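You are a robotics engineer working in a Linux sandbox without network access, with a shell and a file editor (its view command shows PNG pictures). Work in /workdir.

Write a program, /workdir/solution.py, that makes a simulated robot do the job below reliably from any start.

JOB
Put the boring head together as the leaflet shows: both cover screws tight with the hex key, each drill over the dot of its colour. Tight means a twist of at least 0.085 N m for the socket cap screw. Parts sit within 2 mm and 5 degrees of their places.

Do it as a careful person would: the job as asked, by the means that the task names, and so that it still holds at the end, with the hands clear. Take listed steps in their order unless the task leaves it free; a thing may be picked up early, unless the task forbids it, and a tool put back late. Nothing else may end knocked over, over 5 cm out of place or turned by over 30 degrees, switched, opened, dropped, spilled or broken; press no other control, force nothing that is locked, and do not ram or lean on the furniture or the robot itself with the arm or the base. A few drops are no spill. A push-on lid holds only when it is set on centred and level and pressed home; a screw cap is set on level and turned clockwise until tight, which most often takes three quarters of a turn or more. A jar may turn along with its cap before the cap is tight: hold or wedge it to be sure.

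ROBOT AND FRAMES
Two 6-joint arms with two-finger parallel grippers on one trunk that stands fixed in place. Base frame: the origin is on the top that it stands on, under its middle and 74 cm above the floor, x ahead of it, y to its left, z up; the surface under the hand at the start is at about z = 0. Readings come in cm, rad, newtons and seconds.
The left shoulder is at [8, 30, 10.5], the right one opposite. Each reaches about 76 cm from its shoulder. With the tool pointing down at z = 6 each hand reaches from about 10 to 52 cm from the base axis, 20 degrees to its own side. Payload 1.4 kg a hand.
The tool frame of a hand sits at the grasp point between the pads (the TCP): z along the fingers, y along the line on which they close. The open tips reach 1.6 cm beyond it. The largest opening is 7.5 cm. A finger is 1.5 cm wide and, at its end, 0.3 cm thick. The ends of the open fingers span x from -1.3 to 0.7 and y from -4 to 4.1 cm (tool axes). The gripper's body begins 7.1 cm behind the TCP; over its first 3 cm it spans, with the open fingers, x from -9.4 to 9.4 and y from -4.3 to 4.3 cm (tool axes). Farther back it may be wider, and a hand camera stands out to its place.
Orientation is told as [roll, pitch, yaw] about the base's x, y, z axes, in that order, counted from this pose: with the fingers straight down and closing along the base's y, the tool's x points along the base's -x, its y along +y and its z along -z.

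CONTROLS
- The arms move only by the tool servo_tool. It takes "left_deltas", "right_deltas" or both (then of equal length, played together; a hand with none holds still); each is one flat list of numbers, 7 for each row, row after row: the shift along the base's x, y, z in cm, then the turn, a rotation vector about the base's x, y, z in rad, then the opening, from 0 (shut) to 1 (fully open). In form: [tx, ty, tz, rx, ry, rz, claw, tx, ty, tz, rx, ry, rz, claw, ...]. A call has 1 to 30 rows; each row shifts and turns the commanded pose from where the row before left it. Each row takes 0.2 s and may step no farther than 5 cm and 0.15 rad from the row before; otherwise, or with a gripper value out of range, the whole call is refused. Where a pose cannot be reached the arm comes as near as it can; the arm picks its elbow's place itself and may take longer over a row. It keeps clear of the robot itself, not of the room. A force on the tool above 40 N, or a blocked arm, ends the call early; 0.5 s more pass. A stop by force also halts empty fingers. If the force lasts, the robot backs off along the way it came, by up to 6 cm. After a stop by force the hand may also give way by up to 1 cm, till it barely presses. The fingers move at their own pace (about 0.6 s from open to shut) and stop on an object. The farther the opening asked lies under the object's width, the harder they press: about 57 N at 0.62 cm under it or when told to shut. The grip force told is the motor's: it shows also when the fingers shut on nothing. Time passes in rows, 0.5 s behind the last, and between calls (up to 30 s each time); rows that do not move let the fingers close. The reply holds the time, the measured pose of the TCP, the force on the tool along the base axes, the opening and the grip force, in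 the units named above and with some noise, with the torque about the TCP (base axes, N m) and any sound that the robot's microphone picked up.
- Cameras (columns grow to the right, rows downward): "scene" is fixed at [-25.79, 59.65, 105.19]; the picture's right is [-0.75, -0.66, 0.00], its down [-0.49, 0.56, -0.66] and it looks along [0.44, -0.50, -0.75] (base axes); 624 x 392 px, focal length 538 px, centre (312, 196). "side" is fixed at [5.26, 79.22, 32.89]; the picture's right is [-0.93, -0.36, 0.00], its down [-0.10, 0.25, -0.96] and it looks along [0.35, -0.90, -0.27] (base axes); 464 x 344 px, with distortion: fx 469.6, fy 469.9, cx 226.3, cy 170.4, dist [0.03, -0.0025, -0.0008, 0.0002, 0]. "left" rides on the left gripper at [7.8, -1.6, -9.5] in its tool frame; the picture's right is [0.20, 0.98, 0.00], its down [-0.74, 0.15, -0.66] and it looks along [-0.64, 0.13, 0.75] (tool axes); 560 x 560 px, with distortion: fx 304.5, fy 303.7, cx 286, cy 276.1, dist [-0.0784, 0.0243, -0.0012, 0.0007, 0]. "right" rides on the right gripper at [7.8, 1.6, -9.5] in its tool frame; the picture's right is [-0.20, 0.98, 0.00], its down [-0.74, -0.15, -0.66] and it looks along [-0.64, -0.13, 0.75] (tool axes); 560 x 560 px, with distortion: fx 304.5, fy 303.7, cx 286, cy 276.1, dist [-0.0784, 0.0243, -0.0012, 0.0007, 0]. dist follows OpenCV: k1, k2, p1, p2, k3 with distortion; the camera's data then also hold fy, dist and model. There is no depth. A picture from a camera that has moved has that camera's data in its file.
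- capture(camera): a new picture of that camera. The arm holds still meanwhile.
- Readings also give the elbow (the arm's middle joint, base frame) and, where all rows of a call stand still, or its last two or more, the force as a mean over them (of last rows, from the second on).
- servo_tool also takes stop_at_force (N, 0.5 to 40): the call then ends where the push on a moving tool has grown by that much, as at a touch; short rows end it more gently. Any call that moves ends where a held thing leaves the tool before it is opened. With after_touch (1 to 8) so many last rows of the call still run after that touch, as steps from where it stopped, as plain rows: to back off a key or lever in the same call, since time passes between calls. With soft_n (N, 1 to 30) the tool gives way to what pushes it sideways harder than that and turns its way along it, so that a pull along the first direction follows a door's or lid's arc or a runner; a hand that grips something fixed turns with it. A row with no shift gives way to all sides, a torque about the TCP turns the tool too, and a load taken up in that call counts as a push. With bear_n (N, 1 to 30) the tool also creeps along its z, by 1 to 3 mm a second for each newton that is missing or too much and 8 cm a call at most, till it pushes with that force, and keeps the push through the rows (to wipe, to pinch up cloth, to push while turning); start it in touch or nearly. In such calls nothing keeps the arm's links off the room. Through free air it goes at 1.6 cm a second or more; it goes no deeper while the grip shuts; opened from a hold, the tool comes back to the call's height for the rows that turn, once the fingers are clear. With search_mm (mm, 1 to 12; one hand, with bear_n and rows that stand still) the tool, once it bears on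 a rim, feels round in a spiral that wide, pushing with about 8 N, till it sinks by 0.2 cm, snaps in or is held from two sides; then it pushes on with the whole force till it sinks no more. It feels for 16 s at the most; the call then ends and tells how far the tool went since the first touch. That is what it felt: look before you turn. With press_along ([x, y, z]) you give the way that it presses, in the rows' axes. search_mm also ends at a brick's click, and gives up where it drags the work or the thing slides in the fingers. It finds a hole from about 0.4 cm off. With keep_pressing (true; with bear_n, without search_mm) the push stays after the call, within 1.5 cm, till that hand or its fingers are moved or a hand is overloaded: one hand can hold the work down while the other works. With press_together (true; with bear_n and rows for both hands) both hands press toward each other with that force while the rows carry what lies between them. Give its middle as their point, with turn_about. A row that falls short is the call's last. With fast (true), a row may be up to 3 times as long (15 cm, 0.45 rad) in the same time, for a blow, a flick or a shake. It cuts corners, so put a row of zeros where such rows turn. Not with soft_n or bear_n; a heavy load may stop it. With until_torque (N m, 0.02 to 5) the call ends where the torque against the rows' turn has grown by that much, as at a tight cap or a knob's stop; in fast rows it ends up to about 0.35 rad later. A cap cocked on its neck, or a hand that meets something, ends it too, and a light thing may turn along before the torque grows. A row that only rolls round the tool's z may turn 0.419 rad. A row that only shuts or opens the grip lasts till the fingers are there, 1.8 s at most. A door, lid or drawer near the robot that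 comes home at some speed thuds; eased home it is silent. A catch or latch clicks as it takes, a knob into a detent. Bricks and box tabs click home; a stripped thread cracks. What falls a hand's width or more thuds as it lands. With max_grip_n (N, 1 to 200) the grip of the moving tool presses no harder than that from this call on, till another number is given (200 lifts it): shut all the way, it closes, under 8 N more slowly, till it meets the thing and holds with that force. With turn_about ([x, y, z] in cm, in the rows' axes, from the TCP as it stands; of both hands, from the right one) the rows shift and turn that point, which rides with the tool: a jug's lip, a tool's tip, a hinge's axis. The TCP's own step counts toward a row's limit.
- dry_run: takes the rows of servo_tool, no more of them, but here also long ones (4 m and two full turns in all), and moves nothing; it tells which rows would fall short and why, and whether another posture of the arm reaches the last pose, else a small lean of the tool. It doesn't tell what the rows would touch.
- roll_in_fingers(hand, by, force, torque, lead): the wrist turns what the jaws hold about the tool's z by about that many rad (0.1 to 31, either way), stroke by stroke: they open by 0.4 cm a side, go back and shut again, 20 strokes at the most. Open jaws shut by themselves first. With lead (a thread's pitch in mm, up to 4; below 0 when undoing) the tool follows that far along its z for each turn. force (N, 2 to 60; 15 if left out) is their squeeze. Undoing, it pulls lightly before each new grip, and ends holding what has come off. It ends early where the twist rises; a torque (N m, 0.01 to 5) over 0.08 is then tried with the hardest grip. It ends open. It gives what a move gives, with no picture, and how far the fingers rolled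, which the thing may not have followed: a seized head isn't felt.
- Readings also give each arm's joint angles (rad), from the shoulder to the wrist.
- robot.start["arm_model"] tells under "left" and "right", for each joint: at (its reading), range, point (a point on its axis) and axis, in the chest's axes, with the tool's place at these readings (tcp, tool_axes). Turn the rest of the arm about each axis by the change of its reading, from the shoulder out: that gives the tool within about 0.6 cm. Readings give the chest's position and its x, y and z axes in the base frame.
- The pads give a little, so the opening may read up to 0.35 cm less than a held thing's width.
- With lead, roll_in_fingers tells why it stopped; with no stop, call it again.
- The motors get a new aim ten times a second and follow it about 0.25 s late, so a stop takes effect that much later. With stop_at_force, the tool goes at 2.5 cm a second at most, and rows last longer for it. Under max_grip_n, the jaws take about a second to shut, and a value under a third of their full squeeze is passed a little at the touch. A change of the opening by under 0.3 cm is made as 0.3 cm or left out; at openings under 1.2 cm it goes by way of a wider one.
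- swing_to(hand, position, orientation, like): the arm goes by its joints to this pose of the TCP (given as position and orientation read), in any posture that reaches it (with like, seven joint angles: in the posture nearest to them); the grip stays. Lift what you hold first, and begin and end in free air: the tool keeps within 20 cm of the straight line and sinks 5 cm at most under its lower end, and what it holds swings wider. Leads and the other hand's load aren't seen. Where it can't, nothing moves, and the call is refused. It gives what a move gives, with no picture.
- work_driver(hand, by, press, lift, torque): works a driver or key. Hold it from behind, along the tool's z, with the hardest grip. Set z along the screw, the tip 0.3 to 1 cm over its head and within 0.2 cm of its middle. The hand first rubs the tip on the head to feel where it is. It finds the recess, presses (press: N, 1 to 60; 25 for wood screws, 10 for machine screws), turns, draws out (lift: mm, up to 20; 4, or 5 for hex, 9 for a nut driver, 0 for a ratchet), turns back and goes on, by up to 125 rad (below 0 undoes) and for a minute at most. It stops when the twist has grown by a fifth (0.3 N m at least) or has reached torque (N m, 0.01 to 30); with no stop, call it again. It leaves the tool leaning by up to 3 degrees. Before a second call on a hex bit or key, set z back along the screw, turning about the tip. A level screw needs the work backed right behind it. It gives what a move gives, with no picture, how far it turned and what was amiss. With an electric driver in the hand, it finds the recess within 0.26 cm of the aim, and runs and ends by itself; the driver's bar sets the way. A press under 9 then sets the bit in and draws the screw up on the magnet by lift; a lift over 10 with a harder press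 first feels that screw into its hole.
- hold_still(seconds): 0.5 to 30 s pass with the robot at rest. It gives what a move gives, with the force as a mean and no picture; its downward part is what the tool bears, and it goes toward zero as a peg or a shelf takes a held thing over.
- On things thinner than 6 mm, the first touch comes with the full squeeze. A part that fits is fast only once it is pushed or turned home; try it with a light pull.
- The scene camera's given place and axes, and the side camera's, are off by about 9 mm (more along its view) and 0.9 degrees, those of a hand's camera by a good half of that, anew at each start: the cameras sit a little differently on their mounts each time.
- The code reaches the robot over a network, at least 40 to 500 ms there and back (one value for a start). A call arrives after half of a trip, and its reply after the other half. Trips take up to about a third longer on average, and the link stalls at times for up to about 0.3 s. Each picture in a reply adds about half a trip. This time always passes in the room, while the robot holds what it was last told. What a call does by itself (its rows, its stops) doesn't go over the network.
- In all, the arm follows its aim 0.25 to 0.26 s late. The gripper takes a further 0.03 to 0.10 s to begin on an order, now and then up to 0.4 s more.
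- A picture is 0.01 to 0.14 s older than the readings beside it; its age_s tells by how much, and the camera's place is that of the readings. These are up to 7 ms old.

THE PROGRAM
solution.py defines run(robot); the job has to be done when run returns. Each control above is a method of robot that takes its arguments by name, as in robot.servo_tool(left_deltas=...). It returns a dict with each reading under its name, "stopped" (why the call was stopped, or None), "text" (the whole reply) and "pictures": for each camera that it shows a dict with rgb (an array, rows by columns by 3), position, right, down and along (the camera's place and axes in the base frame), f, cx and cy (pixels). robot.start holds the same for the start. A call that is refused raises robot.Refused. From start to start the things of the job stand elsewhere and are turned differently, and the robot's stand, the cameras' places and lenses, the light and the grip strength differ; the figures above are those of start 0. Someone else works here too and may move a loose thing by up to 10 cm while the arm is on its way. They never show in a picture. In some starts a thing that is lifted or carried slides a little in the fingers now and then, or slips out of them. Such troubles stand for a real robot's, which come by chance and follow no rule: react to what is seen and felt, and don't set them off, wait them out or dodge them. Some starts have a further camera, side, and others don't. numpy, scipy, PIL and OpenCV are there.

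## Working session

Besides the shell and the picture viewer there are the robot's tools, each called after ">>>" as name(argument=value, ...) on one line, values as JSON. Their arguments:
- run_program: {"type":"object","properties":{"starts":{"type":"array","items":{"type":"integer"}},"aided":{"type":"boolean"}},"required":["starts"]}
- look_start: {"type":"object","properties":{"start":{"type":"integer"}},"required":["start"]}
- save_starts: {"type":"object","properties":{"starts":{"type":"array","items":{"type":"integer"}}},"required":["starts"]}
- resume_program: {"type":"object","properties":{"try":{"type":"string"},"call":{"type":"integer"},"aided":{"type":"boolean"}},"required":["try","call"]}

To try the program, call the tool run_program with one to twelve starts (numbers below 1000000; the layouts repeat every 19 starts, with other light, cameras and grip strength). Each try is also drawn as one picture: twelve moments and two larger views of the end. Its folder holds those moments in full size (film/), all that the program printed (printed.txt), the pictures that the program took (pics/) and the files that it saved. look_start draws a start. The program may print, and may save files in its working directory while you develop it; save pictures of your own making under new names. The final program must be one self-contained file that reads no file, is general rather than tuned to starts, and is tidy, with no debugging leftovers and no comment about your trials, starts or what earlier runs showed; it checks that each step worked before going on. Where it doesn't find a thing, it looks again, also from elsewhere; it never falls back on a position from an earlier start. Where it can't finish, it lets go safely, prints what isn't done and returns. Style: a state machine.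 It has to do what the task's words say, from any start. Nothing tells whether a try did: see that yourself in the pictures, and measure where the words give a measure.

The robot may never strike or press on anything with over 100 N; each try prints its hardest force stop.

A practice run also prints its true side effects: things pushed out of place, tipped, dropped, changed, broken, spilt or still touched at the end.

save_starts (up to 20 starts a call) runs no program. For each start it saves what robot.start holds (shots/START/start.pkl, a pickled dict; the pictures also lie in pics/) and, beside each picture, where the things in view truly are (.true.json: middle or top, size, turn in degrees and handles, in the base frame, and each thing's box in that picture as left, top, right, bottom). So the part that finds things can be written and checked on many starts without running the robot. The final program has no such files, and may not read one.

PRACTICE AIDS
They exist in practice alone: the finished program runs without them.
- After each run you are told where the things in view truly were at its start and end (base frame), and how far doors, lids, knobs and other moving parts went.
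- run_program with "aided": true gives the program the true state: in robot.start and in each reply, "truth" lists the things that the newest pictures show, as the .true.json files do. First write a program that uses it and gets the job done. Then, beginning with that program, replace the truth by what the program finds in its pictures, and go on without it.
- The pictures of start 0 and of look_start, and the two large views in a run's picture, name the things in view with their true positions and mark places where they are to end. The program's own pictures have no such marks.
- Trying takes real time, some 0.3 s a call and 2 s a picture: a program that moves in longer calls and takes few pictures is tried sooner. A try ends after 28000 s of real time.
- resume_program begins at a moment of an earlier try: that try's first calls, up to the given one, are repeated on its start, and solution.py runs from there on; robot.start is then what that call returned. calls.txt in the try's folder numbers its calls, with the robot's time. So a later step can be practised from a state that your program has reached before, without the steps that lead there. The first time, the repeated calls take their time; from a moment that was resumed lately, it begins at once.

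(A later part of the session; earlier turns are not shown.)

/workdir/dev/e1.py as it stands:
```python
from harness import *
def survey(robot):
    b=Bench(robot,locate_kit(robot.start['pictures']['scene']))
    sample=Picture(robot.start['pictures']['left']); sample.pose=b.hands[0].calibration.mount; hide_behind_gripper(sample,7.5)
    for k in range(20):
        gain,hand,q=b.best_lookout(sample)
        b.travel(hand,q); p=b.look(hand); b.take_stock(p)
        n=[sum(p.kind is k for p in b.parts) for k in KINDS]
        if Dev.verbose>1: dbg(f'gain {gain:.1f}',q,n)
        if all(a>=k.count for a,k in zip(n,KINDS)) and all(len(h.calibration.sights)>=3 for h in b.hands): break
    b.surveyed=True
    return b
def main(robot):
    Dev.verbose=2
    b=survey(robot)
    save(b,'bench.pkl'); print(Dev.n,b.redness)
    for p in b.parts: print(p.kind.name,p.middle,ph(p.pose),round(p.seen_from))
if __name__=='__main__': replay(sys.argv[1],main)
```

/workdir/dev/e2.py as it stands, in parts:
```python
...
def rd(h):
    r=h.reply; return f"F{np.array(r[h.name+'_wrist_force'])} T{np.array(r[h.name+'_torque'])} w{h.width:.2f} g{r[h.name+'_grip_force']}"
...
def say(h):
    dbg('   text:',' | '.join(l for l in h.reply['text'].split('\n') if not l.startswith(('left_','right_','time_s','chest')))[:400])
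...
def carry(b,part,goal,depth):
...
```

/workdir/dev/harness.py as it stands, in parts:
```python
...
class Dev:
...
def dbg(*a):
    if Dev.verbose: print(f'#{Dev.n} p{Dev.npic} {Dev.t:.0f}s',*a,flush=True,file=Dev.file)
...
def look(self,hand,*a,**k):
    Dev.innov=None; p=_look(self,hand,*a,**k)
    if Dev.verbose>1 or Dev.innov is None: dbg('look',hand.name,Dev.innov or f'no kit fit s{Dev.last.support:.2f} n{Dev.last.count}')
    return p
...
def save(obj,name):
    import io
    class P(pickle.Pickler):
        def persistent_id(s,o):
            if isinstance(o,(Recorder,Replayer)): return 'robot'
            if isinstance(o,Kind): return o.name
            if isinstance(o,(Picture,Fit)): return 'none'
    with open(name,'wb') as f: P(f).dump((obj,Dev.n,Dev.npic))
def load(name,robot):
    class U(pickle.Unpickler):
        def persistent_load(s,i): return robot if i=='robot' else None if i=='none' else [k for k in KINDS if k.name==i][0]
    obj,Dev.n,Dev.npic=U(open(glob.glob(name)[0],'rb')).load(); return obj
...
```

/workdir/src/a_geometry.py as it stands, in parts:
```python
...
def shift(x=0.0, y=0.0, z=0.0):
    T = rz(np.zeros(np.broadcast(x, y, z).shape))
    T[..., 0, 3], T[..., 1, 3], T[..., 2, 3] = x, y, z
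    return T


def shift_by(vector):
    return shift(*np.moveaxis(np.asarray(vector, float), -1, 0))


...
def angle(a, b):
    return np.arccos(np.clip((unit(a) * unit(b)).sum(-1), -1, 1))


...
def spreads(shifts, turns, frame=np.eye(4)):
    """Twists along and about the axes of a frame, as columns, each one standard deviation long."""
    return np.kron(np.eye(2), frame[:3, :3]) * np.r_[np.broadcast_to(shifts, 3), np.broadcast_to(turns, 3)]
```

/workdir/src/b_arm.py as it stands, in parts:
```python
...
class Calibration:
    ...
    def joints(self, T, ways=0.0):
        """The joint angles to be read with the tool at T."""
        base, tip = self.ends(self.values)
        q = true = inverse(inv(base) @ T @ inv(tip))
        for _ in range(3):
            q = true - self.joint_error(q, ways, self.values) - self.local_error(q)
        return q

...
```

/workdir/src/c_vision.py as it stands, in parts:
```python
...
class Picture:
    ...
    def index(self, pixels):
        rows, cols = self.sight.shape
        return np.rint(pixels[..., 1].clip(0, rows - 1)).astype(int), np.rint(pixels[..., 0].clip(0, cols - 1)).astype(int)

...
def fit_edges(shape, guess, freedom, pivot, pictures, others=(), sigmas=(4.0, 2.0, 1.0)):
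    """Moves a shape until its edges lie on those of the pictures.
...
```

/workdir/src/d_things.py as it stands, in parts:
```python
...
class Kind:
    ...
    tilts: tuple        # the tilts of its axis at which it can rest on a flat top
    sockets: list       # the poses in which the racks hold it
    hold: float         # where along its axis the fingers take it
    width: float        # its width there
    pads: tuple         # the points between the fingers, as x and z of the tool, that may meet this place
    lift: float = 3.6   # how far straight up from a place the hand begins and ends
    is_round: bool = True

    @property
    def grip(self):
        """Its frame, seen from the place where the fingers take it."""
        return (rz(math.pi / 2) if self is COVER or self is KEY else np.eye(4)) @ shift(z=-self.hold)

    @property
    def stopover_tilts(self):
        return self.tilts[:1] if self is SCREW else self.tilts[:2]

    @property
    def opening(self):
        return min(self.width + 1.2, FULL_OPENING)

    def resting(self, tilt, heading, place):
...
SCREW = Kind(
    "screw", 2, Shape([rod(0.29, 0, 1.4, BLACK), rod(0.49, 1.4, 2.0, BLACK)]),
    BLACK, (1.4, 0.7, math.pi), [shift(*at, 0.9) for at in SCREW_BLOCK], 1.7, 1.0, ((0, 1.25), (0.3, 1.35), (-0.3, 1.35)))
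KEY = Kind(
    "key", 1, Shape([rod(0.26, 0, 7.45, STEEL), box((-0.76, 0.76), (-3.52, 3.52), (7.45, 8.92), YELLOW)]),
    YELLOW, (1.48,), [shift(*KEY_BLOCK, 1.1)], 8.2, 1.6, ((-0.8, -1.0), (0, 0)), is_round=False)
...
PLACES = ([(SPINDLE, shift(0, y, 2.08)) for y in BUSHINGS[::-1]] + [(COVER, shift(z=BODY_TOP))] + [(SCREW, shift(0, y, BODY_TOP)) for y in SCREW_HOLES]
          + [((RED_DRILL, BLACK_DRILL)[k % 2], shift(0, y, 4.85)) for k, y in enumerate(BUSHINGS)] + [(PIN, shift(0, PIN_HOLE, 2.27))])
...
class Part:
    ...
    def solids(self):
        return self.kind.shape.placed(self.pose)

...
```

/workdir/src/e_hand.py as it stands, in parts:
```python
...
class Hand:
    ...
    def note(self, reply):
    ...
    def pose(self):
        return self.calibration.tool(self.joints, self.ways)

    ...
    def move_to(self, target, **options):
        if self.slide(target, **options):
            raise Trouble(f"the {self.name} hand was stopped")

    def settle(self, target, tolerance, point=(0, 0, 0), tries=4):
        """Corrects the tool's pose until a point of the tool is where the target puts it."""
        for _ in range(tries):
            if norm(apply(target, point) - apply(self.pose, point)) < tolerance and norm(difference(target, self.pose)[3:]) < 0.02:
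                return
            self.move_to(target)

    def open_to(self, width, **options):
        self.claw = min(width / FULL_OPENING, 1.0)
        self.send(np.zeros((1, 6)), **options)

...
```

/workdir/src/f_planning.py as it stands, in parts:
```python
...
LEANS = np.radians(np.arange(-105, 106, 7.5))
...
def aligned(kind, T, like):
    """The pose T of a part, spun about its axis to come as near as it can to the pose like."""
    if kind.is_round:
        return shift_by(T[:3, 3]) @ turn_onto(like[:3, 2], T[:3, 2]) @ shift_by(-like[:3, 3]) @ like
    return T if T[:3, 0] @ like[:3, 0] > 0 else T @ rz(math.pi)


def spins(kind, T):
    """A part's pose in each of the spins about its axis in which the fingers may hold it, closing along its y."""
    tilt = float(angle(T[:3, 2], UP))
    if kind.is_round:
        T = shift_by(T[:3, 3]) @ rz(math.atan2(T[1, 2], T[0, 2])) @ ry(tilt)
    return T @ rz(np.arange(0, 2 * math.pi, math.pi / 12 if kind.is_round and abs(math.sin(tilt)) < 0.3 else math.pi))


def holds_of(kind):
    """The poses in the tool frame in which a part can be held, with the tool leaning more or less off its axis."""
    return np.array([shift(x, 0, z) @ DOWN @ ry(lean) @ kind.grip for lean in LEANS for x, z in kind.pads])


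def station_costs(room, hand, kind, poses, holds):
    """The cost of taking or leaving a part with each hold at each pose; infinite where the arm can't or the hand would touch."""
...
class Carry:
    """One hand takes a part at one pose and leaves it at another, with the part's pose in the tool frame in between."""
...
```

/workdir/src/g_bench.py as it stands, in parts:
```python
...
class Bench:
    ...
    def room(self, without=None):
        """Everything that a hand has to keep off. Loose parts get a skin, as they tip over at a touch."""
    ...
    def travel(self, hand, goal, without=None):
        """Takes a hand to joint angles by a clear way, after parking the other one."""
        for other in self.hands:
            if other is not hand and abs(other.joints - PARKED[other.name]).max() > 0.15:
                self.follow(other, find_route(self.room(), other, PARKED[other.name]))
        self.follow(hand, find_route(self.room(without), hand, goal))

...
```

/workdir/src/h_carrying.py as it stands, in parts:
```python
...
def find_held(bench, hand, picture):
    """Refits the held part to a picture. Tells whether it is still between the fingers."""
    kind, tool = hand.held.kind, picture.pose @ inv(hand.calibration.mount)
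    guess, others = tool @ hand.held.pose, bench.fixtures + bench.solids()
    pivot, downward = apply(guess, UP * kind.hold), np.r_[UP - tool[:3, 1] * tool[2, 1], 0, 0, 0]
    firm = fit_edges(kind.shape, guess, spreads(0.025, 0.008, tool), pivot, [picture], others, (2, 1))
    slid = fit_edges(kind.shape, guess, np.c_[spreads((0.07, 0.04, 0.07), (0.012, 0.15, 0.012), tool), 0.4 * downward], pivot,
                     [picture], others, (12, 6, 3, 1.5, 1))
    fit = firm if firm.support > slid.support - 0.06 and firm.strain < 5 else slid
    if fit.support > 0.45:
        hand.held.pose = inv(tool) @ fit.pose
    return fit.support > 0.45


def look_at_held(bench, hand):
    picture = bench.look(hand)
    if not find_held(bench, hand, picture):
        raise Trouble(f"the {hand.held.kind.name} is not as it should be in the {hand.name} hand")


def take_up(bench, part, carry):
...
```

```bash
cd /workdir; python - <<'E'
s=open('src/d_things.py').read()
s=s.replace("rod(0.29, 0, 1.4, BLACK), rod(0.49, 1.4, 2.0, BLACK)","rod(0.275, 0.04, 1.4, BLACK), rod(0.47, 1.4, 1.97, BLACK)")
open('src/d_things.py','w').write(s)
s=open('src/h_carrying.py').read()
s=s.replace("slid.support - 0.06","slid.support - 0.12")
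open('src/h_carrying.py','w').write(s)
E
cat > dev/e3.py <<'E'
from e2 import *
def main(robot):
    Dev.verbose=2
    b=load('/workdir/runs/015_start3/s272.pkl',robot); h=b.hands[0]
    part=[p for p in b.parts if p.kind is SCREW and p.seated][0]; part.pose=shift(0,11.2,4.0)
    hold=shift(0,0,1.4)@DOWN@SCREW.grip; poses=spins(SCREW,part.pose)
    costs=station_costs(b.room(part),h,SCREW,poses,hold[None])[0]; dbg(costs)
    G=poses[costs.argmin()]@inv(hold); dbg(h.calibration.joints(G))
    h.open_to(2.0); b.travel(h,h.calibration.joints(shift(z=2)@G)); b.look(h); h.move_to(shift(z=0.6)@G); p=b.look(h)
    f=fit_edges(SCREW.shape,part.pose,spreads((0.03,0.03,0.2),0.05),part.pose[:3,3],[p],b.fixtures+b.solids(part)); dbg(ph(f.pose),f.support)
    h.settle(G,0.06); dbg(ph(h.pose),rd(h)); save(b,f'r{Dev.n}.pkl')
    for k in range(4):
        r=robot.roll_in_fingers(hand=h.name,by=[3.0,12.0,12.0,20.0][k],force=15,torque=0.04,lead=1.0); h.note(r); say(h); dbg(ph(h.pose),h.joints,rd(h))
        p=b.look(h); f=fit_edges(SCREW.shape,part.pose,spreads((0.03,0.03,0.3),0.03),part.pose[:3,3],[p],b.fixtures+b.solids(part),(8,4,2,1)); dbg('screw',ph(f.pose),f.support)
E
```

```text
(no output)
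```

>>> resume_program(try="015_start3", call=272, aided=true)

```text
start 3: the program ran to its end; ended at 436 s after 15 calls; force stops 0; side effects: head screw is still touched; picture: runs/016_start3/film.png
truly, at the start (base frame, cm): geared spindle middle [40.6, 22.2, 3.5], turned -77.0 degrees; red dowel drill middle [34.5, -18.0, 4.1], turned -90.0 degrees; geared spindle middle [44.8, 36.0, 3.5], turned -28.0 degrees; black dowel drill middle [34.5, -22.4, 4.1], turned -90.0 degrees; geared spindle middle [39.9, 29.7, 3.5], turned -78.0 degrees; red dowel drill middle [29.5, -26.8, 4.1], turned -90.0 degrees; geared spindle middle [21.6, 14.2, 3.5], turned 78.0 degrees; black dowel drill middle [29.5, -18.0, 4.1], turned -90.0 degrees; geared spindle middle [18.2, 21.3, 3.5], turned 65.0 degrees; red dowel drill middle [34.5, -26.8, 4.1], turned -90.0 degrees; geared spindle middle [16.6, 32.3, 3.5], turned 171.0 degrees; black dowel drill middle [29.5, -22.4, 4.1], turned -90.0 degrees; gear cover plate middle [43.3, 5.0, 2.2], turned -89.0 degrees; brass index pin middle [17.6, 13.8, 3.4], turned 12.0 degrees; socket cap screw middle [18.6, 1.0, 1.3], turned -141.0 degrees; socket cap screw middle [19.7, 3.8, 1.3], turned 54.0 degrees
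truly, at the end (base frame, cm): geared spindle middle [32.5, 0.2, 4.7], turned -134.0 degrees; red dowel drill middle [34.5, -18.0, 4.1], turned -90.0 degrees; geared spindle middle [32.5, 13.0, 4.7], turned -101.0 degrees; black dowel drill middle [34.5, -22.4, 4.1], turned -90.0 degrees; geared spindle middle [32.5, 6.6, 4.7], turned -156.0 degrees; red dowel drill middle [29.5, -26.8, 4.1], turned -90.0 degrees; geared spindle middle [32.5, -3.0, 4.7], turned 52.0 degrees; black dowel drill middle [29.5, -18.0, 4.1], turned -90.0 degrees; geared spindle middle [32.5, 3.4, 4.7], turned -8.0 degrees; red dowel drill middle [34.5, -26.8, 4.1], turned -90.0 degrees; geared spindle middle [32.6, 9.8, 4.7], turned -149.0 degrees; black dowel drill middle [29.5, -22.4, 4.1], turned -90.0 degrees; gear cover plate middle [32.5, 5.0, 4.5], turned -90.0 degrees; brass index pin middle [17.6, 13.8, 3.4], turned 12.0 degrees; socket cap screw middle [18.7, 1.0, 1.3], turned -141.0 degrees; socket cap screw middle [32.5, 16.2, 5.0], turned 176.0 degrees
real 136s cpu 2s calls 287 pics 76
```

```bash
cd /workdir; cut -c1-500 runs/016_start3/log.txt
```

```text
#272 p70 0s [0.61 0.63 0.6  0.6  0.62 0.67 1.29  inf  inf  inf  inf  inf  inf  inf 1.74 1.87 1.85 1.74 0.56 1.74 1.84 1.83 0.82 0.61]
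#272 p70 0s [-0.54  0.26  1.77  1.19 -0.07 -0.94]
#276 p71 373s look left [-0.06 -0.02  0.01] [ 0.1  0.  -0.1] s0.76 n599
#278 p72 374s look left [0.04 0.04 0.04] [-0.  -0.2  0.2] s0.76 n554
#278 p72 374s [0.00 11.20 4.08] t0.6 h103 0.7362982171440474
#279 p72 375s [-0.01 11.21 7.10] t179.7 h170 F[0.5 0.3 1.8] T[ 0.05 -0.01  0.  ] w1.94 g0.0
#280 p72 403s   !! roll_in_fingers the twist at the wrist rose to the torque asked for []
#280 p72 403s    text: fingers rolled: 0.279 | strokes: 2 | stopped: the twist at the wrist rose to the torque asked for
#280 p72 403s [-0.39 11.14 7.47] t178.8 h73 [-0.56  0.07  1.97  1.18 -0.05 -2.05] F[-0.5  2.1 -0.9] T[-0.01 -0.03 -0.04] w3.58 g0.2
#281 p73 403s look left [ 0.05  0.07 -0.02] [0.1 0.1 0.1] s0.77 n437
#281 p73 403s screw [0.01 11.20 3.99] t1.5 h-124 0.8382177736188556
#282 p73 430s   !! roll_in_fingers the grip shut on nothing []
#282 p73 430s    text: fingers rolled: 0.035 | strokes: 2 | stopped: the grip shut on nothing
#282 p73 430s [-0.91 10.80 7.04] t178.6 h106 [-0.58  0.08  1.98  1.17 -0.05 -2.05] F[-1.2  0.9  0.4] T[0.02 0.03 0.04] w0.00 g0.1
#283 p74 430s look left [-0.11 -0.12  0.04] [-0.1  0.2 -0.2] s0.74 n441
#283 p74 430s screw [0.01 11.20 4.02] t1.0 h-126 0.7998377687691481
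#284 p74 433s   !! roll_in_fingers the jaws are shut, and hold nothing []
#284 p74 433s    text: fingers rolled: 0.0 | strokes: 0 | stopped: the jaws are shut, and hold nothing
#284 p74 433s [-1.02 10.68 7.08] t178.7 h112 [-0.58  0.08  1.98  1.17 -0.05 -2.05] F[-1.6  0.7  0.5] T[0.03 0.04 0.04] w0.00 g0.0
#285 p75 433s look left [0.01 0.   0.  ] [-0.   0.1  0. ] s0.74 n432
#285 p75 433s screw [0.01 11.20 4.01] t1.3 h-128 0.8003857590618113
#286 p75 435s   !! roll_in_fingers the jaws are shut, and hold nothing []
#286 p75 435s    text: fingers rolled: 0.0 | strokes: 0 | stopped: the jaws are shut, and hold nothing
#286 p75 435s [-1.00 10.68 7.08] t178.7 h113 [-0.58  0.08  1.98  1.17 -0.05 -2.06] F[-2.3  0.4  0.1] T[ 0.03 -0.01 -0.02] w0.00 g0.1
#287 p76 435s look left [ 0.    0.01 -0.  ] [-0.   0.1  0. ] s0.75 n431
#287 p76 435s screw [0.01 11.20 4.01] t1.3 h-128 0.8029901800526337
```

```bash
cd /workdir; python - <<'E'
s=open('src/d_things.py').read()
a=s.index('    @property\n    def grip(self)'); b=s.index('    @property\n    def stopover_tilts')
s=s[:a]+'''    @property
    def grips(self):
        """Its frame, seen from the place where the fingers take it, closing along y."""
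        return rz([0] if self.is_round else [math.pi / 2, -math.pi / 2]) @ shift(z=-self.hold)

'''+s[b:]
open('src/d_things.py','w').write(s)
s=open('src/f_planning.py').read()
s=s.replace('''    return T if T[:3, 0] @ like[:3, 0] > 0 else T @ rz(math.pi)
''','''    return T
''')
s=s.replace('''    tilt = float(angle(T[:3, 2], UP))
    if kind.is_round:
        T = shift_by(T[:3, 3]) @ rz(math.atan2(T[1, 2], T[0, 2])) @ ry(tilt)
    return T @ rz(np.arange(0, 2 * math.pi, math.pi / 12 if kind.is_round and abs(math.sin(tilt)) < 0.3 else math.pi))''','''    if not kind.is_round:
        return T[None]
    tilt = float(angle(T[:3, 2], UP))
    level = shift_by(T[:3, 3]) @ rz(math.atan2(T[1, 2], T[0, 2])) @ ry(tilt)
    return level @ rz(np.arange(0, 2 * math.pi, math.pi / 12 if math.sin(tilt) < 0.3 else math.pi))''')
s=s.replace("@ kind.grip for lean in LEANS for x, z in kind.pads]","@ grip for lean in LEANS for x, z in kind.pads for grip in kind.grips]")
open('src/f_planning.py','w').write(s)
E
cat > dev/e3.py <<'E'
from e2 import *
def main(robot):
    Dev.verbose=1
    b=load('/workdir/runs/015_start3/s272.pkl',robot); h=b.hands[1]
    [p for p in b.parts if p.kind is SCREW and p.seated][0].pose=shift(0,11.2,4.0)
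    part=[p for p in b.parts if p.kind is SCREW and not p.seated][0]
    carry(b,part,PLACES[8][1],0.8)
    Dev.verbose=2
    key=[p for p in b.parts if p.kind is KEY][0]
    holds=shift(-4.4,0,-2.5)@DOWN@KEY.grips
    costs=station_costs(b.room(key),h,KEY,key.pose[None],holds); dbg(costs,ph(key.pose))
    c=Carry(h,holds[costs.argmin()],key.pose,None,0)
    take_up(b,key,c); dbg('taken',rd(h)); look_at_held(b,h); save(b,f'k{Dev.n}.pkl')
E
```

```text
(no output)
```

>>> resume_program(try="015_start3", call=272, aided=true)

```text
start 3: the program ran to its end; ended at 417 s after 42 calls; force stops 0; side effects: none; picture: runs/017_start3/film.png
truly, at the start (base frame, cm): geared spindle middle [40.6, 22.2, 3.5], turned -77.0 degrees; red dowel drill middle [34.5, -18.0, 4.1], turned -90.0 degrees; geared spindle middle [44.8, 36.0, 3.5], turned -28.0 degrees; black dowel drill middle [34.5, -22.4, 4.1], turned -90.0 degrees; geared spindle middle [39.9, 29.7, 3.5], turned -78.0 degrees; red dowel drill middle [29.5, -26.8, 4.1], turned -90.0 degrees; geared spindle middle [21.6, 14.2, 3.5], turned 78.0 degrees; black dowel drill middle [29.5, -18.0, 4.1], turned -90.0 degrees; geared spindle middle [18.2, 21.3, 3.5], turned 65.0 degrees; red dowel drill middle [34.5, -26.8, 4.1], turned -90.0 degrees; geared spindle middle [16.6, 32.3, 3.5], turned 171.0 degrees; black dowel drill middle [29.5, -22.4, 4.1], turned -90.0 degrees; gear cover plate middle [43.3, 5.0, 2.2], turned -89.0 degrees; brass index pin middle [17.6, 13.8, 3.4], turned 12.0 degrees; socket cap screw middle [18.6, 1.0, 1.3], turned -141.0 degrees; socket cap screw middle [19.7, 3.8, 1.3], turned 54.0 degrees
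truly, at the end (base frame, cm): geared spindle middle [32.5, 0.2, 4.7], turned -134.0 degrees; red dowel drill middle [34.5, -18.0, 4.1], turned -90.0 degrees; geared spindle middle [32.5, 13.0, 4.7], turned -107.0 degrees; black dowel drill middle [34.5, -22.4, 4.1], turned -90.0 degrees; geared spindle middle [32.5, 6.6, 4.7], turned -156.0 degrees; red dowel drill middle [29.5, -26.8, 4.1], turned -90.0 degrees; geared spindle middle [32.5, -3.0, 4.7], turned 52.0 degrees; black dowel drill middle [29.5, -18.0, 4.1], turned -90.0 degrees; geared spindle middle [32.5, 3.4, 4.7], turned -8.0 degrees; red dowel drill middle [34.5, -26.8, 4.1], turned -90.0 degrees; geared spindle middle [32.5, 9.8, 4.7], turned -150.0 degrees; black dowel drill middle [29.5, -22.4, 4.1], turned -90.0 degrees; gear cover plate middle [32.5, 5.0, 4.5], turned -90.0 degrees; brass index pin middle [17.6, 13.8, 3.4], turned 12.0 degrees; socket cap screw middle [32.5, -6.2, 5.0], turned -118.0 degrees; socket cap screw middle [32.5, 16.2, 5.0], turned -177.0 degrees
Traceback (most recent call last):
  File "/workdir/dev/harness.py", line 79, in launch
    try: main(Recorder(robot))
         ~~~~^^^^^^^^^^^^^^^^^
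  File "/workdir/dev/e3.py", line 13, in main
    take_up(b,key,c); dbg('taken',rd(h)); look_at_held(b,h); save(b,f'k{Dev.n}.pkl')
    ~~~~~~~^^^^^^^^^
  File "/workdir/src/h_carrying.py", line 42, in take_up
    bench.travel(hand, hand.calibration.joints(grasp(kind.lift)))
    ~~~~~~~~~~~~^^^^^^^^^^^^^^^^^^^^^^^^^^^^^^^^^^^^^^^^^^^^^^^^^
  File "/workdir/src/g_bench.py", line 202, in travel
    self.follow(hand, find_route(self.room(without), hand, goal))
                      ~~~~~~~~~~^^^^^^^^^^^^^^^^^^^^^^^^^^^^^^^^
  File "/workdir/src/f_planning.py", line 67, in find_route
    raise Trouble(f"the {hand.name} hand finds no clear way")
core.Trouble: the right hand finds no clear way
real 104s cpu 6s calls 314 pics 82
```

```bash
cd /workdir; cut -c1-200 runs/017_start3/log.txt; ls runs/017_start3/*.pkl
```

```text
#272 p70 0s CARRY screw [-14.83 -3.70 1.17] t80.3 h-18 r lean-82 c1.5 @[-13.00 -22.47 1.16] t80.2 h90 > r lean-60 c2.6
#282 p72 384s taken F[ 0.   2.3 -2.9] T[ 0.03 -0.05 -0.05] w0.85 g50.8
#283 p73 384s held True firm s0.72 n52 e3.3 slid s0.74 [-0.06  0.03  0.07] [ 1.1  3.2 -0.2] [-0.04 -0.06 -0.03] [ 0.1  0.3 -0.5] [-14.65 -3.93 4.38] t80.7 h-18
#285 p74 389s held True firm s0.72 n53 e0.9 slid s0.72 [-0.01 -0.02  0.01] [-2.2  0.   0. ] [-0.01  0.01 -0.01] [-0.   0.1  0. ] [-13.02 -22.42 4.86] t80.2 h90
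#287 p75 391s held True firm s0.71 n54 e0.4 slid s0.72 [-0.01 -0.04  0.03] [-2.1  0.  -0.1] [-0.   -0.   -0.01] [ 0.   0.1 -0. ] [-13.01 -22.54 1.53] t80.3 h90
#288 p75 392s   touch [-13.   -22.47   0.96] [-13.03 -22.54 1.06] t80.2 h90 F[-1.1 -0.6  0.9] T[0.01 0.06 0.01] w0.84 g51.0
#291 p76 394s left [-13.11 -22.70 1.16] t80.3 h91 True
#291 p76 394s CARRY screw [-13.11 -22.70 1.16] t80.3 h91 r lean-60 c2.6
#301 p78 404s taken F[ 0.1  0.1 -2.3] T[0.07 0.02 0.01] w0.85 g50.6
#302 p79 404s held True firm s0.78 n38 e2.0 slid s0.79 [ 0.    0.01 -0.  ] [ 2.  -0.   0.1] [-0.04 -0.01 -0.02] [ 0.   0.  -0.1] [-13.07 -22.84 4.34] t80.5 h91
#304 p80 408s held True firm s0.78 n37 e0.3 slid s0.79 [0.02 0.   0.02] [ 3.4 -3.7 -0. ] [-0.    0.    0.01] [-0.  -0.1  0. ] [0.10 -11.21 7.77] t0.4 h-147
#306 p81 409s held True firm s0.77 n37 e0.5 slid s0.78 [0.01 0.   0.02] [ 2.4 -2.6 -0. ] [0.01 0.   0.01] [-0. -0.  0.] [0.08 -11.19 5.41] t0.3 h-62
#308 p81 412s   touch [ -0.  -11.2   4.2] [-0.05 -11.03 4.34] t0.4 h-115 F[-0.1 -0.6  3.8] T[-0.05  0.08  0.01] w0.85 g51.0
#309 p81 413s   touch [ -0.05 -11.03   3.6 ] [0.02 -11.05 3.91] t0.8 h-167 F[-10.2 -12.5  16.2] T[-0.26  0.3   0.02] w0.85 g50.5
#310 p81 414s   touch [  0.02 -11.05   3.76] [0.07 -11.11 3.97] t0.9 h-157 F[-10.5  -9.6   8.7] T[-0.19  0.11 -0.08] w0.85 g51.2
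#313 p82 416s left [0.29 -10.97 4.02] t1.4 h-149 True
#313 p82 416s [[0.82]
 [0.72]] [10.66 -27.10 0.98] t0.6 h176
runs/017_start3/calls.pkl
runs/017_start3/over306.pkl
runs/017_start3/s313.pkl
```

```bash
cd /workdir && ls -la . src dev && wc -l src/*.py dev/*.py && cat src/a_geometry.py src/b_arm.py
```

```text
.:
total 44
drwxr-xr-x 10 agent agent 4096 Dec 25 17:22 .
drwxr-xr-x 22 root  root  4096 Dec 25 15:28 ..
drwxr-xr-x  3 agent agent 4096 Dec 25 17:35 dev
drwxr-xr-x  3 agent agent 4096 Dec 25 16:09 old
drwxr-xr-x  2 agent agent 4096 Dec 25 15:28 pics
drwxr-xr-x 23 agent agent 4096 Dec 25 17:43 runs
drwxr-xr-x 21 agent agent 4096 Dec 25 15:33 shots
-rw-r--r--  1 agent agent   98 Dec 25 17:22 solution.py
drwxr-xr-x  2 agent agent 4096 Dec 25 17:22 src
drwxr-xr-x  3 agent agent 4096 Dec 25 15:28 start0
drwxr-xr-x  3 agent agent 4096 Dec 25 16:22 v

dev:
total 328
drwxr-xr-x  3 agent agent   4096 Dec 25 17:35 .
drwxr-xr-x 10 agent agent   4096 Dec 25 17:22 ..
drwxr-xr-x  2 agent agent   4096 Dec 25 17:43 __pycache__
-rw-r--r--  1 agent agent   3929 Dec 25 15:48 ba0.py
-rw-r--r--  1 agent agent   1300 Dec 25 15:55 calib0.py
-rw-r--r--  1 agent agent   1026 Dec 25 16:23 col.py
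-rw-r--r--  1 agent agent   1365 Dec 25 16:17 core.py
-rw-r--r--  1 agent agent    630 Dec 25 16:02 crop.py
-rw-r--r--  1 agent agent 199099 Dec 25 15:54 dims.pkl
-rw-r--r--  1 agent agent   5481 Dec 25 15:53 dims.py
-rw-r--r--  1 agent agent   2456 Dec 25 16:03 dims2.py
-rw-r--r--  1 agent agent   1489 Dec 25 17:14 dims3.py
-rw-r--r--  1 agent agent    708 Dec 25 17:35 dims4.py
-rw-r--r--  1 agent agent    851 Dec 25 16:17 e1.py
-rw-r--r--  1 agent agent   2028 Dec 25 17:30 e2.py
-rw-r--r--  1 agent agent    645 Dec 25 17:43 e3.py
-rw-r--r--  1 agent agent    543 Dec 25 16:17 fake.py
-rw-r--r--  1 agent agent   2391 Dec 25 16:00 fing.py
-rw-r--r--  1 agent agent    852 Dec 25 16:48 fr.py
-rw-r--r--  1 agent agent   1717 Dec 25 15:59 grip0.py
-rw-r--r--  1 agent agent   3864 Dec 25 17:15 harness.py
-rw-r--r--  1 agent agent   4251 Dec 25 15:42 kin.py
-rw-r--r--  1 agent agent    967 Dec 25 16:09 leaf.py
-rw-r--r--  1 agent agent    570 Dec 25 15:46 mont.py
-rw-r--r--  1 agent agent    413 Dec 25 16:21 ov.py
-rw-r--r--  1 agent agent   2233 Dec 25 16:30 plan0.py
-rw-r--r--  1 agent agent    358 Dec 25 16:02 show.py
-rw-r--r--  1 agent agent   1046 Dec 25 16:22 stock.py
-rw-r--r--  1 agent agent    791 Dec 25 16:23 strip.py
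-rw-r--r--  1 agent agent   1578 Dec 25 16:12 t1.py
-rw-r--r--  1 agent agent    395 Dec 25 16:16 t2.py
-rw-r--r--  1 agent agent   1061 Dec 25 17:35 walk.py

src:
total 96
drwxr-xr-x  2 agent agent  4096 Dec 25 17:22 .
drwxr-xr-x 10 agent agent  4096 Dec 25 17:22 ..
-rw-r--r--  1 agent agent  2718 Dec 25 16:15 a_geometry.py
-rw-r--r--  1 agent agent  6315 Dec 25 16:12 b_arm.py
-rw-r--r--  1 agent agent 17311 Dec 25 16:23 c_vision.py
-rw-r--r--  1 agent agent 11476 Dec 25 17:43 d_things.py
-rw-r--r--  1 agent agent  5810 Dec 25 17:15 e_hand.py
-rw-r--r--  1 agent agent  7340 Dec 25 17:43 f_planning.py
-rw-r--r--  1 agent agent 18365 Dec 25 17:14 g_bench.py
-rw-r--r--  1 agent agent  4271 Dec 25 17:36 h_carrying.py
   103 src/a_geometry.py
   123 src/b_arm.py
   325 src/c_vision.py
   217 src/d_things.py
   120 src/e_hand.py
   148 src/f_planning.py
   288 src/g_bench.py
   106 src/h_carrying.py
    39 dev/ba0.py
    24 dev/calib0.py
    20 dev/col.py
    23 dev/core.py
     9 dev/crop.py
    76 dev/dims.py
    36 dev/dims2.py
    27 dev/dims3.py
    11 dev/dims4.py
    18 dev/e1.py
    40 dev/e2.py
    13 dev/e3.py
     8 dev/fake.py
    42 dev/fing.py
    15 dev/fr.py
    33 dev/grip0.py
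    86 dev/harness.py
    78 dev/kin.py
    15 dev/leaf.py
    10 dev/mont.py
     7 dev/ov.py
    39 dev/plan0.py
     5 dev/show.py
    17 dev/stock.py
    18 dev/strip.py
    19 dev/t1.py
     9 dev/t2.py
    23 dev/walk.py
  2190 total
import math
from dataclasses import dataclass, field
from enum import Enum, auto
from functools import cached_property

import cv2
import numpy as np
from scipy.spatial import ConvexHull
from scipy.spatial.transform import Rotation

# ---------------------------------------------------------------------------
# Poses: 4 x 4 matrices or stacks of them, in cm and rad
# ---------------------------------------------------------------------------

UP = np.array([0.0, 0.0, 1.0])


def about(axis, a):
    a = np.asarray(a, float)
    i, j = (axis + 1) % 3, (axis + 2) % 3
    T = np.zeros(a.shape + (4, 4))
    T[..., axis, axis] = T[..., 3, 3] = 1
    T[..., i, i] = T[..., j, j] = np.cos(a)
    T[..., j, i], T[..., i, j] = np.sin(a), -np.sin(a)
    return T


def rx(a):
    return about(0, a)


def ry(a):
    return about(1, a)


def rz(a):
    return about(2, a)


def shift(x=0.0, y=0.0, z=0.0):
    T = rz(np.zeros(np.broadcast(x, y, z).shape))
    T[..., 0, 3], T[..., 1, 3], T[..., 2, 3] = x, y, z
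    return T


def shift_by(vector):
    return shift(*np.moveaxis(np.asarray(vector, float), -1, 0))


def turn_by(vector):
    vector = np.array(vector, float)
    T = rz(np.zeros(vector.shape[:-1]))
    T[..., :3, :3] = Rotation.from_rotvec(vector.reshape(-1, 3)).as_matrix().reshape(vector.shape + (3,))
    return T


def rotvec(T):
    return Rotation.from_matrix(T[..., :3, :3].reshape(-1, 3, 3)).as_rotvec().reshape(T.shape[:-2] + (3,))


def inv(T):
    return np.linalg.inv(T)


def apply(T, points):
    points = np.asarray(points, float)
    if points.ndim == 1:
        return T[..., :3, :3] @ points + T[..., :3, 3]
    return points @ np.swapaxes(T[..., :3, :3], -1, -2) + T[..., None, :3, 3]


def norm(v):
    return np.linalg.norm(v, axis=-1)


def unit(v):
    return v / (norm(v)[..., None] + 1e-12)


def angle(a, b):
    return np.arccos(np.clip((unit(a) * unit(b)).sum(-1), -1, 1))


def turn_onto(a, b):
    """The smallest rotation that takes the direction a to the direction b."""
    return turn_by(unit(np.cross(a, b)) * angle(a, b))


def twisted(T, twist, pivot):
    """T shifted by twist[:3] and turned by twist[3:] about the point pivot."""
    return shift_by(pivot + twist[..., :3]) @ turn_by(twist[..., 3:]) @ shift_by(-pivot) @ T


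def difference(A, B):
    """The twist about the origin of the pose B that takes it to the pose A."""
    return np.concatenate([A[..., :3, 3] - B[..., :3, 3], rotvec(A @ inv(B))], -1)


def spreads(shifts, turns, frame=np.eye(4)):
    """Twists along and about the axes of a frame, as columns, each one standard deviation long."""
    return np.kron(np.eye(2), frame[:3, :3]) * np.r_[np.broadcast_to(shifts, 3), np.broadcast_to(turns, 3)]


# ---------------------------------------------------------------------------
# The arms: kinematics in the frame of the first joint, and their errors
# ---------------------------------------------------------------------------

SHOULDERS = {"left": shift(6.0, 30.0, 10.51), "right": shift(6.0, -30.0, 10.51)}
SHOULDER_OFFSET, UPPER_ARM, FOREARM, FOREARM_BEND, WRIST_LINK = 2.0, 26.4, 25.23, 0.24, 7.4
WRIST_IN_TOOL = np.array([-4.4, 0.0, -16.62])
JOINTS_LOW = np.array([-2.5, -1.536, 0.45, -1.536, -1.536, -2.059])
JOINTS_HIGH = np.array([2.5, 2.059, 3.054, 1.536, 1.536, 2.059])
DOWN = ry(math.pi)


def wrist_frame(q):
    upper = q[..., 1]
    fore = upper + q[..., 2] - FOREARM_BEND
    pitch = upper + q[..., 2] + q[..., 3] - math.pi
    out = SHOULDER_OFFSET + UPPER_ARM * np.sin(upper) + FOREARM * np.sin(fore) - WRIST_LINK * np.sin(pitch)
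    up = UPPER_ARM * np.cos(upper) + FOREARM * np.cos(fore) - WRIST_LINK * np.cos(pitch)
    return rz(q[..., 0]) @ shift(out, 0, up) @ ry(pitch)


def forward(q):
    return wrist_frame(q) @ rx(q[..., 4]) @ rz(q[..., 5]) @ DOWN @ shift_by(-WRIST_IN_TOOL)


def inverse(T):
    """The joint angles for tool poses. Out of reach, the elbow comes out straight, beyond its range."""
    wrist = apply(T, WRIST_IN_TOOL)
    azimuth = np.arctan2(wrist[..., 1], wrist[..., 0])
    M = rz(-azimuth) @ T @ DOWN
    pitch = np.arctan2(M[..., 0, 2], M[..., 2, 2])
    out = norm(wrist[..., :2]) - SHOULDER_OFFSET + WRIST_LINK * np.sin(pitch)
    up = wrist[..., 2] + WRIST_LINK * np.cos(pitch)
    elbow = np.arccos(np.clip((out ** 2 + up ** 2 - UPPER_ARM ** 2 - FOREARM ** 2) / (2 * UPPER_ARM * FOREARM), -1, 1))
    upper = np.arctan2(out, up) - np.arctan2(FOREARM * np.sin(elbow), UPPER_ARM + FOREARM * np.cos(elbow))
    elbow = elbow + FOREARM_BEND
    return np.stack([azimuth, upper, elbow, pitch + math.pi - upper - elbow,
                     -np.arcsin(np.clip(M[..., 1, 2], -1, 1)), np.arctan2(M[..., 1, 0], M[..., 1, 1])], -1)


def joint_margin(q):
    return np.minimum(q - JOINTS_LOW, JOINTS_HIGH - q).min(-1)


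class Calibration:
    """Where a tool truly is in the kit's frame for the joint angles read, learnt from the pictures of its camera."""

    BASE, TOOL, OFFSET, GAIN, SAG, PLAY = (slice(6 * k, 6 * k + 6) for k in range(6))
    SPREAD = np.r_[2.0, 2.0, 1.0, 0.02, 0.02, 0.03, [0.15] * 3, [0.01] * 3, 0.02, 0.03, 0.03, 0.05, 0.05, 0.05,
                   [0.012] * 6, [0.01] * 6, [0.002] * 6]
    MIDDLE = np.array([0.0, 0.5, 1.5, 0.9, 0.0, 0.0])
    UNEXPLAINED = 0.0012

    def __init__(self, shoulder, mount):
        self.shoulder, self.mount = shoulder, mount
        self.values, self.covariance = np.zeros(36), np.diag(self.SPREAD ** 2)
        self.sights = []
        self.last_joints, self.last_error = np.zeros(6), np.zeros(6)

    def joint_error(self, q, ways, values):
        """Offsets, gains, bending under the arm's weight, and play, which goes by the ways the joints last moved."""
        upper, fore, pitch = np.moveaxis(np.cumsum(q[..., 1:4], -1), -1, 0)
        levers = np.stack([np.sin(upper), np.sin(fore - FOREARM_BEND), np.sin(pitch)], -1)
        sag = values[..., self.SAG] * levers[..., [0, 1, 2, 1, 2, 2]]
        bends = np.stack([0 * sag[..., 0], sag[..., :3].sum(-1), sag[..., 3:5].sum(-1), sag[..., 5]] + [0 * sag[..., 0]] * 2, -1)
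        return values[..., self.OFFSET] + values[..., self.GAIN] * (q - self.MIDDLE) + bends + values[..., self.PLAY] * ways

    def local_error(self, q):
        return self.last_error * np.exp(-((q - self.last_joints) ** 2).sum(-1, keepdims=True) / 0.5 ** 2)

    def ends(self, values):
        base, tool = values[..., self.BASE], values[..., self.TOOL]
        return self.shoulder @ shift_by(base[..., :3]) @ turn_by(base[..., 3:]), shift_by(tool[..., :3]) @ turn_by(tool[..., 3:])

    def tool(self, q, ways=0.0):
        base, tip = self.ends(self.values)
        return base @ forward(q + self.joint_error(q, ways, self.values) + self.local_error(q)) @ tip

    def wrist(self, q):
        return self.ends(self.values)[0] @ wrist_frame(q + self.joint_error(q, 0.0, self.values))

    def joints(self, T, ways=0.0):
        """The joint angles to be read with the tool at T."""
        base, tip = self.ends(self.values)
        q = true = inverse(inv(base) @ T @ inv(tip))
        for _ in range(3):
            q = true - self.joint_error(q, ways, self.values) - self.local_error(q)
        return q

    def cameras(self, q, ways):
        """The camera poses for rows of joint angles, and their Jacobians by the values."""
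        values = (self.values + np.vstack([np.zeros(36), np.eye(36) * 1e-4]))[:, None]
        base, tip = self.ends(values)
        poses = base @ forward(q + self.joint_error(q, ways, values)) @ tip @ self.mount
        return poses[0], difference(poses[1:], poses[0]).transpose(1, 2, 0) / 1e-4

    def scatter(self, J):
        by_joints = J[..., self.OFFSET] * self.UNEXPLAINED
        return by_joints @ np.swapaxes(by_joints, -1, -2) + spreads(0.02, 0.0005) ** 2

    def uncertainty(self, q, ways):
        J = self.cameras(q[None], ways[None])[1][0]
        return J @ self.covariance @ J.T + self.scatter(J)

    def learn(self, q, ways, camera, covariance):
        self.sights.append((q, ways, camera, covariance))
        joints, ways, seen, noise = (np.array(column) for column in zip(*self.sights))
        for _ in range(3 if len(self.sights) < 5 else 2):
            poses, J = self.cameras(joints, ways)
            gaps = difference(seen, poses)
            weights = inv(noise + self.scatter(J))
            if len(self.sights) >= 5:
                weights /= np.maximum(1, np.einsum("ni,nij,nj->n", gaps, weights, gaps) / 15)[:, None, None]
            weighted = np.swapaxes(J, 1, 2) @ weights
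            self.covariance = inv((weighted @ J).sum(0) + np.diag(self.SPREAD ** -2))
            step = self.covariance @ (np.einsum("nij,nj->i", weighted, gaps) - self.values / self.SPREAD ** 2)
            self.values = self.values + step
        by_joints = J[-1][:, self.OFFSET]
        self.last_joints = q
        self.last_error = np.linalg.solve(by_joints.T @ inv(covariance) @ by_joints + np.eye(6) / 0.003 ** 2,
                                          by_joints.T @ inv(covariance) @ (gaps[-1] - J[-1] @ step))
```

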